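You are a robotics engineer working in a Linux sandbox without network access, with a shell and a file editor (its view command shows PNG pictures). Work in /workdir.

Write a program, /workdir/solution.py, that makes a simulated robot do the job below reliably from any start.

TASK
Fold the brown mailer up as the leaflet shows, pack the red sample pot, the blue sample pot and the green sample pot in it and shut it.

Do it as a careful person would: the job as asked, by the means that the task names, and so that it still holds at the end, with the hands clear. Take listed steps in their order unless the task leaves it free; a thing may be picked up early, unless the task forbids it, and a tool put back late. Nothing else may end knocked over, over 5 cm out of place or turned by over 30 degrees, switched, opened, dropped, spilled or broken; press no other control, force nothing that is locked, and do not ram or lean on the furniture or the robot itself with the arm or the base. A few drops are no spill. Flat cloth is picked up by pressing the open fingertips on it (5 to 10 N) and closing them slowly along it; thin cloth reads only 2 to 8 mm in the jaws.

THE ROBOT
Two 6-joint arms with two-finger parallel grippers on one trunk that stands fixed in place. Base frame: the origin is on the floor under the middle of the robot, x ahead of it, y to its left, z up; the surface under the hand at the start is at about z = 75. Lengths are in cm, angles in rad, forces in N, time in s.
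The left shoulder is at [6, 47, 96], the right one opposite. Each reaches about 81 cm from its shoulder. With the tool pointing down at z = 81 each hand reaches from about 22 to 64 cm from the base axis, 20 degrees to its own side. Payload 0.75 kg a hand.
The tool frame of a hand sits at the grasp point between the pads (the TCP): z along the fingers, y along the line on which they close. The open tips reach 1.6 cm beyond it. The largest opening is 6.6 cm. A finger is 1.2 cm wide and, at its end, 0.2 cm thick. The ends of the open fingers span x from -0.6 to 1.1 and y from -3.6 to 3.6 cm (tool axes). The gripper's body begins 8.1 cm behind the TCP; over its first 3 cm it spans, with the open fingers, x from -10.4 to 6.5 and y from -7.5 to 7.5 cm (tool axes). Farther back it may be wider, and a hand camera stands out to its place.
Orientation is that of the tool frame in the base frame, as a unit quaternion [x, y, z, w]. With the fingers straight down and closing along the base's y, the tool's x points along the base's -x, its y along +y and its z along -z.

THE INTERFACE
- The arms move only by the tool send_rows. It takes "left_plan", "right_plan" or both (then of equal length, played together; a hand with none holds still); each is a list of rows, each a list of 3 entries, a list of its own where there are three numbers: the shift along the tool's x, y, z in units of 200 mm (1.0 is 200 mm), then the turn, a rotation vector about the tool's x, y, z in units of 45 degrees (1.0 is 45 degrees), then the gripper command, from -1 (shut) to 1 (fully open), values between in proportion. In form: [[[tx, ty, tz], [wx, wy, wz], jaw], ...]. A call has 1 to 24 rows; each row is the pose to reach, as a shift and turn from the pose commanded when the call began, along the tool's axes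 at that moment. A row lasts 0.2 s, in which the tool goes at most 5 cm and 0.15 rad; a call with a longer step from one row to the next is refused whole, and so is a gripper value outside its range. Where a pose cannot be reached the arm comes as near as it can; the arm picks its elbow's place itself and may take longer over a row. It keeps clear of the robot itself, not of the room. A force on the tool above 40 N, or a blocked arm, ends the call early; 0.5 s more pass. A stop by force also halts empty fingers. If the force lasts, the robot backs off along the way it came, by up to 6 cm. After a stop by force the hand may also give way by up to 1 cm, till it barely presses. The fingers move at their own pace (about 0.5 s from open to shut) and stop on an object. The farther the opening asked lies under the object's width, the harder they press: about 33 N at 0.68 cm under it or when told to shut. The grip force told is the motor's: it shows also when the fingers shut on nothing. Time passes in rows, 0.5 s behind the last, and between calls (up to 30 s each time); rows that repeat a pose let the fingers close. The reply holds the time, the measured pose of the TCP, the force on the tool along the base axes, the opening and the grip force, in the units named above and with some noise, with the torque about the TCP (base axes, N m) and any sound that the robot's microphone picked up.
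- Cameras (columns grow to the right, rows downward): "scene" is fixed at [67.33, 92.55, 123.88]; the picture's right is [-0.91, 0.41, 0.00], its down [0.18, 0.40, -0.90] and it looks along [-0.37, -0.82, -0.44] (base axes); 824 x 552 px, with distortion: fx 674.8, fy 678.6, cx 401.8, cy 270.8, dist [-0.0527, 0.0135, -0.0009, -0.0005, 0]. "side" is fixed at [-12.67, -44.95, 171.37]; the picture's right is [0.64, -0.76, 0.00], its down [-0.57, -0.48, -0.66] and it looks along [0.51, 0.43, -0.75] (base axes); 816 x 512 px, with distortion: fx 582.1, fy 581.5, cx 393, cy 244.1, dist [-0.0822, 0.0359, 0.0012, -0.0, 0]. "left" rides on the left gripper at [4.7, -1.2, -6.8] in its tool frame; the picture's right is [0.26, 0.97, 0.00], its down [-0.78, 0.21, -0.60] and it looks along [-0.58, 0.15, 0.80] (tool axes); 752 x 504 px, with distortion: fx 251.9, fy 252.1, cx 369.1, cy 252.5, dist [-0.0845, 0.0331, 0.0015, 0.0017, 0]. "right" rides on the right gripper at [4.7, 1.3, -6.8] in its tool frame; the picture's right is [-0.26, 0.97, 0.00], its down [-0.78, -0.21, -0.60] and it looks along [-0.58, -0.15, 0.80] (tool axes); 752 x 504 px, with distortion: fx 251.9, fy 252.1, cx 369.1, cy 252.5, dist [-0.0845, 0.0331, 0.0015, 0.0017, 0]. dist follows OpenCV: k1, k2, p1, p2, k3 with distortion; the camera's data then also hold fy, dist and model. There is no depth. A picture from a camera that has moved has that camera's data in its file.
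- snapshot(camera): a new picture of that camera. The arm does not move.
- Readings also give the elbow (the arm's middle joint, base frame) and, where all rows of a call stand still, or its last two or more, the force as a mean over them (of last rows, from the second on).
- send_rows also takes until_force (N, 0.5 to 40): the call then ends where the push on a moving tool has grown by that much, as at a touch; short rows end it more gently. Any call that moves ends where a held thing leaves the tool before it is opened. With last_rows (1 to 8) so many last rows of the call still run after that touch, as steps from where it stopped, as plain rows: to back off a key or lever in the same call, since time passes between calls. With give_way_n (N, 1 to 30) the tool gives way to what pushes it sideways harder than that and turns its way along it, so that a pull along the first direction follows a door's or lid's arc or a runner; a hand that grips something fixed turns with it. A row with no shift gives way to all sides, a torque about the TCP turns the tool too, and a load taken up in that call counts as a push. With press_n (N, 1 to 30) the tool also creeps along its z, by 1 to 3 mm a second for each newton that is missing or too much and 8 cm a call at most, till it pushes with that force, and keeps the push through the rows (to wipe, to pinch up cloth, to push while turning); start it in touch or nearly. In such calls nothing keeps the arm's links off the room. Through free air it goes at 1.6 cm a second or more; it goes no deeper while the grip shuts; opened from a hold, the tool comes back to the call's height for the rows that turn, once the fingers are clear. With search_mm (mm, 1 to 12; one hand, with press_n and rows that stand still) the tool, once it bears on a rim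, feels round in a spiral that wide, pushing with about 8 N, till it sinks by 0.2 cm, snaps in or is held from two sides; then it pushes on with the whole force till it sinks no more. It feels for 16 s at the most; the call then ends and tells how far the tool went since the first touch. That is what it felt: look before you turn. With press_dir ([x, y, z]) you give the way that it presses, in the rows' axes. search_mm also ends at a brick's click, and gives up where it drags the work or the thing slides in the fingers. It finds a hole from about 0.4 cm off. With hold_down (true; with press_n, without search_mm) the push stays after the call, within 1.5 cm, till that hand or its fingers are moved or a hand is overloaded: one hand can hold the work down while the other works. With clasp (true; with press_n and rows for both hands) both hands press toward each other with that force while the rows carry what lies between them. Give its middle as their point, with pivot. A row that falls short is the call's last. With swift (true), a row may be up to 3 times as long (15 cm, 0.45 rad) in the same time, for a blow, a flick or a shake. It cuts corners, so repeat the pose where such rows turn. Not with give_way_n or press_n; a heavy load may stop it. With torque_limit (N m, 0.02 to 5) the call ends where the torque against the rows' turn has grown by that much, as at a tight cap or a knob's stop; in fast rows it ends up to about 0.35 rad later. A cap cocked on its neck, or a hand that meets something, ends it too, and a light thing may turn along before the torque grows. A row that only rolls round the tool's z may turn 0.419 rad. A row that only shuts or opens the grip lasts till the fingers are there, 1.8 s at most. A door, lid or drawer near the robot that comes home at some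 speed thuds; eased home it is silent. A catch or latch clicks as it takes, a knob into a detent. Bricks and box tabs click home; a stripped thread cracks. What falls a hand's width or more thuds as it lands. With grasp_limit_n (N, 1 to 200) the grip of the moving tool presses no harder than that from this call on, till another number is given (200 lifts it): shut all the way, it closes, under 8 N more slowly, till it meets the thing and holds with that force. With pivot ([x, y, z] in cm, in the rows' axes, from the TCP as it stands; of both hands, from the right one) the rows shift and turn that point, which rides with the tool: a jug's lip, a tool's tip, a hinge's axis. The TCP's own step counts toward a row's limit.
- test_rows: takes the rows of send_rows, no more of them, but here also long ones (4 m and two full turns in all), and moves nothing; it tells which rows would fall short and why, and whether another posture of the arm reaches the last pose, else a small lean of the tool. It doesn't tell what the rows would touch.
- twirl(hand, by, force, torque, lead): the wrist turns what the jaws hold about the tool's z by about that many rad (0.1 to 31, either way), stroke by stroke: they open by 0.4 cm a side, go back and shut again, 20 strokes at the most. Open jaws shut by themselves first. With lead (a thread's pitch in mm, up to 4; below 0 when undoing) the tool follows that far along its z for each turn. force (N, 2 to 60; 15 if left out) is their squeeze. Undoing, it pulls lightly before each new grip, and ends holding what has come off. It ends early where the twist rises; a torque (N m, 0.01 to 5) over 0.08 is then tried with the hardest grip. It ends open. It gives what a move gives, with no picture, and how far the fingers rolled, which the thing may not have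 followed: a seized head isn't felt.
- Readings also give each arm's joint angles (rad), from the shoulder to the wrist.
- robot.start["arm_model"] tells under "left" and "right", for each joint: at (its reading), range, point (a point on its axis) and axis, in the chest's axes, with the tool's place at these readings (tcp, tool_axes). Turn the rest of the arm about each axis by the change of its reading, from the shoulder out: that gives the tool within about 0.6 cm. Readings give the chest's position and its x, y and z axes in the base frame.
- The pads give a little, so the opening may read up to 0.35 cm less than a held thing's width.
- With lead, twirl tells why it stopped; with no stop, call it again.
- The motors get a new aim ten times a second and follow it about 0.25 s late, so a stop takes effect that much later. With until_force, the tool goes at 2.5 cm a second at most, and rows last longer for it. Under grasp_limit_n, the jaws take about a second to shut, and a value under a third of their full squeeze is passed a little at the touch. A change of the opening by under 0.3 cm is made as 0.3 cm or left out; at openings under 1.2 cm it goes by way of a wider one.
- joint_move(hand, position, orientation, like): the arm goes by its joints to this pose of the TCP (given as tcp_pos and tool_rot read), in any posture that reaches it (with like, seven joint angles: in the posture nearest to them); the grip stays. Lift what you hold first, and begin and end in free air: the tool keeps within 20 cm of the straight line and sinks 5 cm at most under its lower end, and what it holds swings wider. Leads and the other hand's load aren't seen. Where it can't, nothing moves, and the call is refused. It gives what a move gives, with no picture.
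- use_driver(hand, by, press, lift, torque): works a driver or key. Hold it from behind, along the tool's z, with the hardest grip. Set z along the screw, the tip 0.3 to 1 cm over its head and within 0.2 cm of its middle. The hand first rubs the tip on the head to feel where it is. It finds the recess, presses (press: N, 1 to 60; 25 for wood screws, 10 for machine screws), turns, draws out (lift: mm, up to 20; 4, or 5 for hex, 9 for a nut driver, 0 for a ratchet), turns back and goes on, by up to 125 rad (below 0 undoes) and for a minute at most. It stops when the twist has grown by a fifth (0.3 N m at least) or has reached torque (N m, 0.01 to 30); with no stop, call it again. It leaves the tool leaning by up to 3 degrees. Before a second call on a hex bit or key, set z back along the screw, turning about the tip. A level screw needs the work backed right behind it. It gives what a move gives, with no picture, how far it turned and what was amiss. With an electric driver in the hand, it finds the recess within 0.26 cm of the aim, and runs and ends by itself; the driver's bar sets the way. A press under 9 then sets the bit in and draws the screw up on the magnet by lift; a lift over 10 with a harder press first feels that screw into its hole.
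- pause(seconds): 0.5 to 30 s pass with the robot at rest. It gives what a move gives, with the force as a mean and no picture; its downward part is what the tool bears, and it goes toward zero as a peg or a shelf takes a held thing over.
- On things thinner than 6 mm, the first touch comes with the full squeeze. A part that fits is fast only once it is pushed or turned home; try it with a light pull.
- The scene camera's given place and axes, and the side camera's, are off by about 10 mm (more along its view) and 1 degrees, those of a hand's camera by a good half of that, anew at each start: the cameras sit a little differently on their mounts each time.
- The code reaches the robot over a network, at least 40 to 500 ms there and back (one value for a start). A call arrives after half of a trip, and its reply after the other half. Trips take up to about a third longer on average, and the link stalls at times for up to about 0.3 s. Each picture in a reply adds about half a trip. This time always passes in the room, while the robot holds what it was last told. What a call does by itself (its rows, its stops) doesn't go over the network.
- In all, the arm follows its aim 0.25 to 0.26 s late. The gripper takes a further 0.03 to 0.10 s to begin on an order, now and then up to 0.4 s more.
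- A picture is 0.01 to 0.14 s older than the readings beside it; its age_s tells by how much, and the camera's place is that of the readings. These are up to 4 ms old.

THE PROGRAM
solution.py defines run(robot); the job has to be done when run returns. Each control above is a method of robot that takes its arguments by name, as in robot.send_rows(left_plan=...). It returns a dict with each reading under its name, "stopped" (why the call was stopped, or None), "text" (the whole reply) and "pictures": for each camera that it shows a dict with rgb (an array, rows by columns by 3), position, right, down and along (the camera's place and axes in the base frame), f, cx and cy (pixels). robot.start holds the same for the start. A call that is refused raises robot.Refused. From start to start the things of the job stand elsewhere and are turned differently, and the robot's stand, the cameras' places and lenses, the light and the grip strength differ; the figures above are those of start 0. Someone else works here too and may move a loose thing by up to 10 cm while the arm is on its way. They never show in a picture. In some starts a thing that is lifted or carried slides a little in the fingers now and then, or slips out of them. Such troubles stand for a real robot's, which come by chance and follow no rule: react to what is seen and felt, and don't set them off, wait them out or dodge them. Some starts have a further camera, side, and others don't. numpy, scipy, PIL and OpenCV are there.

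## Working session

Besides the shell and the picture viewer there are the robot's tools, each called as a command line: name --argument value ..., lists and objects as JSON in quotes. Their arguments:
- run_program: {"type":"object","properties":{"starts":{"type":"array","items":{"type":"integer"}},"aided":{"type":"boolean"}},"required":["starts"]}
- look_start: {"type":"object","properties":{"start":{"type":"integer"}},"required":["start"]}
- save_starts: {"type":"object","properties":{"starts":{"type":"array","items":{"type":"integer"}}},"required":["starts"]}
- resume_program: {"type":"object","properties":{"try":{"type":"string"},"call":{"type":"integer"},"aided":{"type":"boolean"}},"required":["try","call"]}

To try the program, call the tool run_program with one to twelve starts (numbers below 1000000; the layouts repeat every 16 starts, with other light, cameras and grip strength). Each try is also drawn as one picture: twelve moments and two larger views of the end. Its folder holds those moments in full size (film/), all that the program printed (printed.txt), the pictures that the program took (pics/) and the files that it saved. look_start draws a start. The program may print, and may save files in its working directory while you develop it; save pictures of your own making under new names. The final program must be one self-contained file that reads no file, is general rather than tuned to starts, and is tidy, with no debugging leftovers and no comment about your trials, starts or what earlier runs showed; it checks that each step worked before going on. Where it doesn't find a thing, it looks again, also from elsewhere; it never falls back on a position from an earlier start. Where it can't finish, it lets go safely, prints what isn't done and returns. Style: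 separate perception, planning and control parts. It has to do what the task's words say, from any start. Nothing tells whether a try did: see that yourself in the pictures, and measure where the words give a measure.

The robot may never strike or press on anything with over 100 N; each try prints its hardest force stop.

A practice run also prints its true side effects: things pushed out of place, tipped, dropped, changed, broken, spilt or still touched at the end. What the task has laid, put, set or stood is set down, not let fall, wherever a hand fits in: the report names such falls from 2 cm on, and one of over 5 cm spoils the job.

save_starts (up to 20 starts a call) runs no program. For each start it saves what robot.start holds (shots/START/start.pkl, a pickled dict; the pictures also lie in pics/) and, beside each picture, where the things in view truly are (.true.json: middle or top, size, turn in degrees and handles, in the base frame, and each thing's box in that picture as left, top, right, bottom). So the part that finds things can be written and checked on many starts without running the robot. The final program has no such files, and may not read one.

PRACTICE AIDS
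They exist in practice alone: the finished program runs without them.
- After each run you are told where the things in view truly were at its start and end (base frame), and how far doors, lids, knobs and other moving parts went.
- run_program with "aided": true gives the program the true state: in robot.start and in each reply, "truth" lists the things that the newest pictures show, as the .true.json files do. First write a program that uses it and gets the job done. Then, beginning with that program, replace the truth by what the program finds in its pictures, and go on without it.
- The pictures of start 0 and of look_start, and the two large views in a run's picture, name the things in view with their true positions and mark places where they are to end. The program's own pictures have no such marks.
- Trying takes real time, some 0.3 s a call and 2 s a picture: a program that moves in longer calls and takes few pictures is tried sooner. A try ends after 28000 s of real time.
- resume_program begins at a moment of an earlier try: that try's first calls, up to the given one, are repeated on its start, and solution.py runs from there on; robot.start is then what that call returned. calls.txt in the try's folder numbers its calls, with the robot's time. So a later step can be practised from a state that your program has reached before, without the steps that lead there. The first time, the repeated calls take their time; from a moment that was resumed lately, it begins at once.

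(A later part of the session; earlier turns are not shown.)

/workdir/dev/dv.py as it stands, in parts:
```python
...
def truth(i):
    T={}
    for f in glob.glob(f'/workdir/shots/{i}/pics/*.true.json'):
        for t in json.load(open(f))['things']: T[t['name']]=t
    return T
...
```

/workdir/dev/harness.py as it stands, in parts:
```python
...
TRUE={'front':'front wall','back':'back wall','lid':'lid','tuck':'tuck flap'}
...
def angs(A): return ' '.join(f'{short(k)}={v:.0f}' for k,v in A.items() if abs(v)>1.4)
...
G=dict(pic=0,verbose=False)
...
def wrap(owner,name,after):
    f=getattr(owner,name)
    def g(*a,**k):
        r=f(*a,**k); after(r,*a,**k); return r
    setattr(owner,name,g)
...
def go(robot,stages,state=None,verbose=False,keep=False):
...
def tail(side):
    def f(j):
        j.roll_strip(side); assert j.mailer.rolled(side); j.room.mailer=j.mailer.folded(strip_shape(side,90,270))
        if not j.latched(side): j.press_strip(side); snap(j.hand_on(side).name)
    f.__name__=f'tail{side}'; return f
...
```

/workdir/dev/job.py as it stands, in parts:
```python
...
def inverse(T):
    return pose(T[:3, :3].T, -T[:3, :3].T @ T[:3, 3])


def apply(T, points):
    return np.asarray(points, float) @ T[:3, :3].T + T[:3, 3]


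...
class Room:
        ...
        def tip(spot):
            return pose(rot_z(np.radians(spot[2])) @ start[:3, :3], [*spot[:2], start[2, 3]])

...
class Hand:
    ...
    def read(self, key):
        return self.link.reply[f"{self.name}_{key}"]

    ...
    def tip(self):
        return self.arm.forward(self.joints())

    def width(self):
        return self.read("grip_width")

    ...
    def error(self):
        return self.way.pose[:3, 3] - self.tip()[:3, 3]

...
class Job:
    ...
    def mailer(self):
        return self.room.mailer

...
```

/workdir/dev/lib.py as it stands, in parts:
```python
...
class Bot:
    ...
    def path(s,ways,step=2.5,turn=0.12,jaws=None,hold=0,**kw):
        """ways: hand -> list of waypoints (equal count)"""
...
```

```bash
cd /workdir && for s in 32 34 33 39 42 43 46; do echo "#### $s"; awk '/== step3/{f=1} f{print} /Trouble|== step4/{if(f)exit}' runs/068_start$s/log.txt | sed -E 's/ (lbe|lfe|lo|lt|li|lw|rw|lid|tuck|ro|rt|ri|rfe)=-?[0-9]*//g' | grep -v "^==" | cut -c1-200; done
```

```text
#### 32
  place [33.  21.9  0. ]
  [225] grip F=32 l tip [-5.9  0.8  3.5] err [-0. -0.  0.] felt [-1.  0.  1.] w 0.19
  [234] look#12 m=1.00 e=241 [32.7 21.6 -0.8] z78.5 tilt [ -1.5 -12.5] front=91 back=86 rbe=-8 | TRUE [33.3, 21.7, 78.5] -1.0 tilt13 front=89 back=84 rbe=-17
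  [244] pinched F=1.4 r tip [ 5.  -6.8  2.8] err [ 0.   0.1 -0.1] felt [ 1.  3. -1.] w 1.16
  [252] look#13 m=1.00 e=237 [32.7 21.7 -0.3] z78.0 tilt [ -2.7 -10.7] front=91 back=90 rbe=33 | TRUE [33.1, 22.0, 78.0] 0.0 tilt11 front=89 back=88 rbe=32
Trouble: the right back ear does not stay folded.
#### 34
  place [35.  18.9  0. ]
  [197] grip F=33 l tip [-5.9  0.7  3.6] err [-0.   0.1 -0.1] felt [-0.  0.  1.] w 0.18
  [205] look#10 m=1.00 e=277 [34.6 18.9 -0.8] z78.5 tilt [ -1.8 -12.3] front=89 back=86 rbe=-17 | TRUE [34.1, 18.6, 78.5] -1.0 tilt13 front=88 back=84 rbe=-17
  [216] pinched F=0.2 r tip [ 5.3 -6.6  2.9] err [-0.2 -0.1 -0.2] felt [0. 1. 0.] w 1.22
  [224] look#11 m=0.99 e=244 [34.8 18.9 -1.4] z78.1 tilt [ -4.3 -10.5] front=90 back=90 rbe=31 | TRUE [34.2, 18.6, 78.1] -1.0 tilt11 front=86 back=88 rbe=31
  [232] look#12 m=0.99 e=253 [34.7 19.3 -0.4] z78.4 tilt [ -1.6 -12.5] front=91 back=87 rbe=31 | TRUE [34.1, 19.0, 78.4] 0.0 tilt13 front=89 back=86 rbe=31
Trouble: the right back ear does not stay folded.
#### 33
  place [33.  15.9  0. ]
  [258] grip F=20 l tip [-5.9  0.7  3.5] err [-0.   0.1 -0. ] felt [-1.  1.  1.] w 0.22
  [263] look#15 m=1.00 e=269 [32.7 16.2 -0.2] z78.3 tilt [ -1.1 -12. ] front=89 back=77 rbe=-14 | TRUE [32.8, 16.4, 78.3] 0.0 tilt12 front=89 back=76 rbe=-14
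  [274] send_rows stopped in row 10 (right hand): the held thing left the tool; the commanded pose is now the measured one []
  [277] pinched F=0.6 r tip [ 5.4 -6.7  4. ] err [-0.4  0.  -1.3] felt [ 2.  4. -2.] w 1.21
  [285] look#16 m=1.00 e=264 [32.6 16.5 -0.2] z78.1 tilt [ -3.  -10.7] front=87 back=86 rbe=98 | TRUE [32.5, 16.6, 78.0] 1.0 tilt11 front=90 back=83 rbe=94
#### 39
  place [35.  15.9  0. ]
  [302] grip F=33 l tip [-6.   0.7  3.4] err [0.1 0.1 0.1] felt [-2.  2.  4.] w 0.18
  [307] look#22 m=1.00 e=247 [34.5 16.3 -0.9] z78.5 tilt [ -2.2 -12.2] front=89 back=74 rbe=-15 | TRUE [34.2, 16.5, 78.4] 0.0 tilt13 front=89 back=73 rbe=-16
  [319] pinched F=1.2 r tip [ 6.  -7.4  2.4] err [-0.9  0.7  0.3] felt [-0.  2. -1.] w 1.3
  [327] look#23 m=1.00 e=222 [34.8 16.7 -0.4] z78.4 tilt [ -3.5 -10.1] front=91 back=84 rbe=98 | TRUE [34.2, 16.8, 78.0] 1.0 tilt11 front=89 back=82 rbe=67
  [332] look#24 m=1.00 e=260 [35.1 15.4 -0.4] z78.5 tilt [ -1. -13.] front=91 back=84 rbe=98 | TRUE [34.5, 15.8, 78.4] 1.0 tilt13 front=90 back=82 rbe=67
#### 42
  place [41.05 15.9  -7.  ]
  [239] grip F=23 l tip [-5.9  0.7  3.5] err [0.  0.1 0. ] felt [0. 0. 0.] w 0.19
  [244] look#14 m=0.99 e=225 [41.1 15.9 -8. ] z78.5 tilt [ -1.9 -12.6] front=89 back=78 rbe=-5 | TRUE [41.6, 15.9, 78.4] -8.0 tilt13 front=88 back=76 rbe=-16
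  [256] pinched F=1.2 r tip [ 5.9 -7.2  2.9] err [-0.8  0.5 -0.2] felt [ 1.  3. -1.] w 1.22
  [264] look#15 m=0.99 e=282 [41.1 16.4 -6.9] z77.8 tilt [ -2.9 -10. ] front=90 back=83 rbe=96 | TRUE [41.5, 16.3, 77.8] -7.0 tilt10 front=88 back=82 rbe=65
  [269] look#16 m=0.99 e=279 [41.2 15.7 -7.6] z78.5 tilt [ -2.8 -12.5] front=87 back=82 rbe=96 | TRUE [41.6, 15.7, 78.7] -8.0 tilt13 front=86 back=82 rbe=65
#### 43
  place [35.  15.9  0. ]
  [211] grip F=33 l tip [-5.9  0.9  3.4] err [-0.  -0.1  0.1] felt [-1.  1.  2.] w 0.19
  [218] look#12 m=1.00 e=251 [35.  15.7  0.2] z78.6 tilt [ -1.9 -12.8] front=87 back=75 rbe=-7 | TRUE [35.4, 15.5, 78.5] 0.0 tilt13 front=90 back=74 rbe=-17
  [227] pinched F=1.1 r tip [ 6.3 -7.4  2.6] err [-1.3  0.7  0.1] felt [ 1.  5. -2.] w 1.24
  [235] look#13 m=1.00 e=257 [35.2 15.8 -0.4] z78.5 tilt [ -6.2 -10.2] front=87 back=86 rbe=96 | TRUE [35.4, 15.8, 77.9] 1.0 tilt11 front=89 back=81 rbe=68
  [242] look#14 m=1.00 e=255 [34.6 15.9 -0.5] z78.2 tilt [ -2.7 -10.5] front=89 back=84 rbe=96 | TRUE [34.7, 15.7, 77.8] 0.0 tilt11 front=90 back=81 rbe=68
#### 46
  place [35.  15.9  0. ]
  [211] grip F=27 l tip [-5.8  0.7  3.5] err [-0.1  0.1  0. ] felt [-0.  0. -0.] w 0.2
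  [218] look#12 m=0.99 e=227 [34.6 15.3 -1.6] z78.4 tilt [ -2.  -12.9] front=86 back=75 rbe=-15 | TRUE [34.5, 15.4, 78.4] -1.0 tilt13 front=89 back=73 rbe=-16
  [226] pinched F=1.6 r tip [ 6.  -7.2  2.7] err [-1.   0.5  0. ] felt [ 1.  5. -3.] w 1.29
  [234] look#13 m=1.00 e=250 [34.7 15.7 -1.2] z78.3 tilt [ -5.2 -10. ] front=87 back=86 rbe=96 | TRUE [34.4, 15.8, 77.8] 0.0 tilt10 front=89 back=82 rbe=67
  [239] look#14 m=1.00 e=298 [34.8 15.6 -1.1] z78.3 tilt [ -0.2 -12.3] front=87 back=82 rbe=96 | TRUE [34.6, 15.7, 78.3] -1.0 tilt13 front=90 back=82 rbe=66
```

```bash
cd /workdir && cat >> dev/harness.py <<'E'
def brief():
    s=G['spy']; t=s.truth.get('brown mailer')
    return '' if not t else f"{t['centre'][:2]} {t['yaw']+90} t{t['tilt']} "+angs({k:s.truth[v]['now'] for k,v in TRUE.items() if v in s.truth and 'now' in s.truth[v]})
def trace(r,link,control,**k):
    j=G.get('job')
    if j is None or j.mailer is None or control=='joint_move': return
    names=[]; f=sys._getframe(2)
    while f and len(names)<2:
        if f.f_code.co_filename.endswith('job.py') and f.f_code.co_name not in('follow','change','shift','play','wait'): names.append(f.f_code.co_name)
        f=f.f_back
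    M=j.mailer.place; R=M[:3,:3].T; s=''
    for h in j.hands.values():
        if h.name+'_plan' in k: G['last']=h.name
    h=j.hands[G.get('last','left')]; v=lambda x,n=1: ' '.join(f'{a:.{n}f}' for a in x)
    open('trace.txt','a').write(f"{G['spy'].n} {'<'.join(names)} {h.name[0]} [{v(apply(inverse(M),h.tip()[:3,3]))}] e[{v(R@h.error())}] p[{v(R@h.way.push,0)}] w{h.width():.2f} F{h.read('grip_force'):.0f} f[{v(h.read('contact_force'),0)}] | {brief()}\n")
wrap(job.Link,'call',trace)
E
cat > solution.py <<'E'
import sys; sys.path.insert(0,'/workdir/dev')
from harness import *
def run(robot):
    go(robot,[tail(-1)],state='/workdir/runs/054_start3/s274.pkl',keep=True)
E
```

```text
(no output)
```

resume_program --try "054_start3" --call 274 --aided true

```text
start 3: the program ran to its end; ended at 626 s after 24 calls; force stops 0; side effects: mailer front is still touched; picture: runs/069_start3/film.png
truly, at the start (base frame, cm): brown mailer middle [41.7, 22.1, 75.1], turned -90.0 degrees; red sample pot middle [27.2, -13.0, 77.2], turned -84.0 degrees; brown mailer inside top [42.1, 22.1, 75.3], turned -90.0 degrees; blue sample pot middle [34.6, -12.2, 77.2], turned -84.0 degrees; green sample pot middle [42.1, -11.4, 77.2], turned -84.0 degrees; sample board middle [34.6, -12.2, 75.2], turned -84.0 degrees; brown mailer front wall middle [32.7, 22.1, 75.1], turned to 0.0 degrees (shut 90.0, open 0.0); brown mailer left front ear middle [32.7, 33.7, 75.1], turned to -0.0 degrees (shut 90.0, open 0.0); brown mailer right inner wall middle [41.7, 2.7, 75.1], turned to 0.0 degrees (shut 90.0, open 0.0); brown mailer right front ear middle [32.8, 10.4, 75.1], turned to -0.0 degrees (shut 90.0, open 0.0); brown mailer left outer wall middle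 [41.6, 34.6, 75.1], turned to -0.0 degrees (shut 90.0, open 0.0); brown mailer right outer wall middle [41.7, 9.6, 75.1], turned to -0.0 degrees (shut 90.0, open 0.0); brown mailer right wall top middle [41.7, 6.1, 75.1], turned to 0.0 degrees (shut 90.0, open 0.0); brown mailer back wall middle [50.7, 22.1, 75.1], turned to -0.0 degrees (shut 90.0, open 0.0); brown mailer left wall top middle [41.6, 38.1, 75.1], turned to 0.0 degrees (shut 90.0, open 0.0); old toothbrush middle [48.0, -31.0, 75.8], turned -86.0 degrees
truly, at the end (base frame, cm): brown mailer middle [34.3, 13.9, 76.3], turned -92.0 degrees; red sample pot middle [27.2, -13.0, 77.2], turned -84.0 degrees; brown mailer inside top [34.7, 13.9, 76.4], turned -92.0 degrees; blue sample pot middle [34.6, -12.2, 77.2], turned -84.0 degrees; green sample pot middle [42.1, -11.4, 77.2], turned -84.0 degrees; brown mailer front wall middle [28.4, 13.7, 79.4], turned to 89.6 degrees (shut 90.0, open 0.0); brown mailer left front ear middle [29.0, 25.2, 80.6], turned to 5.4 degrees (shut 90.0, open 0.0); brown mailer left outer wall middle [34.7, 26.3, 77.8], turned to 0.4 degrees (shut 90.0, open 0.0); brown mailer back wall middle [40.6, 13.3, 79.4], turned to 83.2 degrees (shut 90.0, open 0.0); brown mailer right front ear middle [30.8, 4.7, 78.2], turned to 89.5 degrees (shut 90.0, open 0.0); brown mailer left wall top middle [34.8, 29.8, 78.2], turned to 1.1 degrees (shut 90.0, open 0.0); brown mailer left back ear middle [40.7, 24.9, 80.6], turned to 5.2 degrees (shut 90.0, open 0.0); brown mailer lid middle [41.6, 12.3, 88.1], turned to 0.0 degrees (shut 90.0, open 0.0); brown mailer right inner wall middle [34.0, 3.0, 81.6], turned to 64.1 degrees (shut 90.0, open 0.0); brown mailer left lid wing middle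 [41.9, 22.7, 89.4], turned to 0.9 degrees (shut 90.0, open 0.0); brown mailer right back ear middle [37.7, 4.3, 78.5], turned to 86.6 degrees (shut 90.0, open 0.0)
truly, parts that move: brown mailer front wall turns from 90 (shut) to 0 (open) degrees: 0 at the start, 0 to 91.4 on the way, 89.6 at the end; brown mailer left front ear turns from 90 (shut) to 0 (open) degrees: -0 at the start, -30.5 to 102.1 on the way, 5.4 at the end; brown mailer right inner wall turns from 90 (shut) to 0 (open) degrees: 0 at the start, -0.4 to 109.3 on the way, 64.1 at the end; brown mailer right front ear turns from 90 (shut) to 0 (open) degrees: -0 at the start, -33.4 to 162.4 on the way, 89.5 at the end; brown mailer left outer wall turns from 90 (shut) to 0 (open) degrees: -0 at the start, -0 to 3 on the way, 0.4 at the end; brown mailer right outer wall turns from 90 (shut) to 0 (open) degrees: -0 at the start, -9.4 to 90.7 on the way, 81 at the end; brown mailer right wall top turns from 90 (shut) to 0 (open) degrees: 0 at the start, -1 to 77.9 on the way, 50.4 at the end; brown mailer back wall turns from 90 (shut) to 0 (open) degrees: -0 at the start, -0.1 to 93.5 on the way, 83.2 at the end
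```

```bash
cd /workdir; R=$(ls -d runs/069*); cat > dev/f.sh <<'E'
sed -E 's/ (lbe|lfe|lo|lt|li|lw|rw|lid|tuck)=-?[0-9]*//g'
E
cat $R/trace.txt $R/log.txt | sh dev/f.sh | cut -c1-200
```

```text
275 travel<begin r [-3.6 -10.1 21.0] e[0.1 0.1 0.2] p[0 0 0] w1.34 F0 f[-0 -2 2] | [34.6, 14.1] -1.0 t8 front=90 back=82 rbe=96 rfe=96 ro=51 rt=33
278 reach<roll_strip r [1.1 -15.9 9.1] e[-0.1 -0.1 -0.2] p[0 0 0] w1.34 F0 f[-2 -6 3] | [34.5, 14.1] -1.0 t8 front=90 back=82 rbe=96 rfe=96 ro=47 rt=40 ri=3
279 settle<reach r [1.1 -15.8 9.2] e[-0.1 -0.2 -0.2] p[0 0 0] w1.34 F0 f[-2 -5 2] | [34.5, 14.1] -1.0 t8 front=90 back=82 rbe=96 rfe=96 ro=47 rt=40 ri=3
280 settle<reach r [1.1 -16.0 8.9] e[-0.1 0.0 -0.0] p[0 0 0] w1.34 F0 f[2 3 2] | [34.5, 14.1] -1.0 t8 front=90 back=82 rbe=96 rfe=96 ro=44 rt=43 ri=4
281 roll_strip r [0.5 -10.1 9.6] e[0.5 2.1 -6.0] p[-0 -0 -2] w2.45 F0 f[-4 -9 -0] | [34.5, 14.1] -1.0 t8 front=90 back=81 rbe=96 rfe=96 ro=77 rt=43 ri=4
282 roll_strip r [0.0 -7.4 5.8] e[1.0 -0.7 -2.1] p[-0 -0 -2] w4.75 F0 f[-3 -10 5] | [34.5, 14.1] -1.0 t8 front=90 back=82 rbe=97 rfe=96 ro=91 rt=78 ri=28
283 roll_strip r [0.3 -7.9 3.3] e[0.7 -0.1 0.3] p[-0 -0 -2] w4.20 F0 f[-4 -6 4] | [34.5, 14.1] -1.0 t8 front=90 back=82 rbe=89 rfe=94 ro=88 rt=78 ri=66
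284 roll_strip r [0.5 -7.9 3.2] e[0.5 -0.1 0.5] p[-0 -0 -2] w4.20 F0 f[-2 -2 3] | [34.5, 14.1] -1.0 t7 front=90 back=82 rbe=89 rfe=94 ro=88 rt=78 ri=66
285 roll_strip r [0.9 -8.6 2.8] e[0.1 -0.4 -0.4] p[0 0 0] w1.22 F12 f[3 10 3] | [34.6, 14.2] 0.0 t7 front=90 back=83 rbe=90 rfe=90 ro=90 rt=71 ri=104
286 squeeze<roll_strip r [0.9 -8.6 2.8] e[0.1 -0.4 -0.4] p[0 0 0] w1.15 F11 f[2 8 2] | [34.6, 14.2] 0.0 t7 front=90 back=83 rbe=90 rfe=90 ro=90 rt=70 ri=105
287 roll_strip r [0.2 -9.0 2.0] e[0.7 0.4 0.8] p[-0 -2 -12] w1.06 F8 f[6 7 9] | [34.4, 13.9] -2.0 t7 front=90 back=83 rbe=90 rfe=90 ro=90 rt=70 ri=108
288 roll_strip r [-1.4 -9.5 0.5] e[1.6 0.6 1.5] p[-0 -2 -15] w0.84 F18 f[4 12 13] | [33.9, 13.4] -5.0 t7 front=90 back=83 rbe=90 rfe=90 ro=90 rt=72 ri=108
289 roll_strip r [-1.4 -9.5 0.5] e[0.0 -0.0 0.0] p[-0 -0 -3] w0.84 F18 f[3 -0 -3] | [33.9, 13.4] -5.0 t7 front=90 back=83 rbe=90 rfe=90 ro=90 rt=72 ri=108
290 squeeze<roll_strip r [-1.6 -9.5 0.5] e[0.2 -0.1 -0.0] p[-0 -0 -3] w3.05 F0 f[1 -0 -1] | [34.3, 13.8] -2.0 t7 front=90 back=83 rbe=90 rfe=90 ro=90 rt=69 ri=109
291 let_go<roll_strip r [-1.5 -9.4 0.5] e[-0.0 -0.0 -0.0] p[0 0 0] w3.07 F0 f[1 3 -4] | [34.3, 13.8] -2.0 t7 front=90 back=83 rbe=90 rfe=90 ro=90 rt=67 ri=105
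292 let_go<roll_strip r [-1.6 -9.1 0.7] e[0.1 -0.4 -0.2] p[0 0 0] w6.36 F1 f[1 1 -2] | [34.3, 13.8] -2.0 t7 front=90 back=83 rbe=89 rfe=90 ro=88 rt=63 ri=90
293 draw_back<let_go r [-3.1 -9.5 5.7] e[0.1 0.1 0.6] p[0 0 0] w6.36 F1 f[4 10 -2] | [34.3, 13.8] -2.0 t7 front=90 back=83 rbe=88 rfe=90 ro=81 rt=50 ri=71
294 travel<view_from r [-3.1 -9.6 5.7] e[0.1 0.2 0.6] p[0 0 0] w6.36 F0 f[3 9 -3] | [34.3, 13.9] -2.0 t7 front=90 back=83 rbe=88 rfe=90 ro=81 rt=50 ri=71
296 view_from<look r [-5.3 -4.9 25.9] e[0.0 0.1 0.5] p[0 0 0] w6.36 F0 f[0 -0 -4] | [34.3, 13.9] -2.0 t7 front=90 back=83 rbe=87 rfe=90 ro=81 rt=50 ri=64
  [297] look#1 m=1.00 e=222 [34.4 13.8 -1.6] z76.1 tilt [-0.4  6.3] front=102 back=84 rbe=95 rfe=92 ro=53 rt=42 ri=69 | TRUE [34.3, 13.9, 76.3] -2.0 tilt7 front=90 back=83 rbe=87 rfe=90 ro=81 rt=50 ri
FAILED <function tail.<locals>.f at 0x7f72b0e90ea0> AssertionError() []
   TRUE [34.3, 13.9, 76.3] -2.0 tilt7 front=90 back=83 rbe=87 rfe=90 ro=81 rt=50 ri=64
```

```bash
cd /workdir && wc -l src/*.py && ls runs | tail -30
```

```text
   145 src/a_base.py
   235 src/b_model.py
   356 src/c_see.py
   616 src/d_plan.py
   223 src/e_move.py
   649 src/f_job.py
  2224 total
051_start2
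052_start2
053_start2
054_start3
055_start3
056_start3
057_start3
058_start3
059_start3
060_start3
061_start3
062_start3
063_start3
064_start3
065_start3
066_start3
067_start3
068_start32
068_start33
068_start34
068_start36
068_start37
068_start38
068_start39
068_start40
068_start42
068_start43
068_start45
068_start46
069_start3
```

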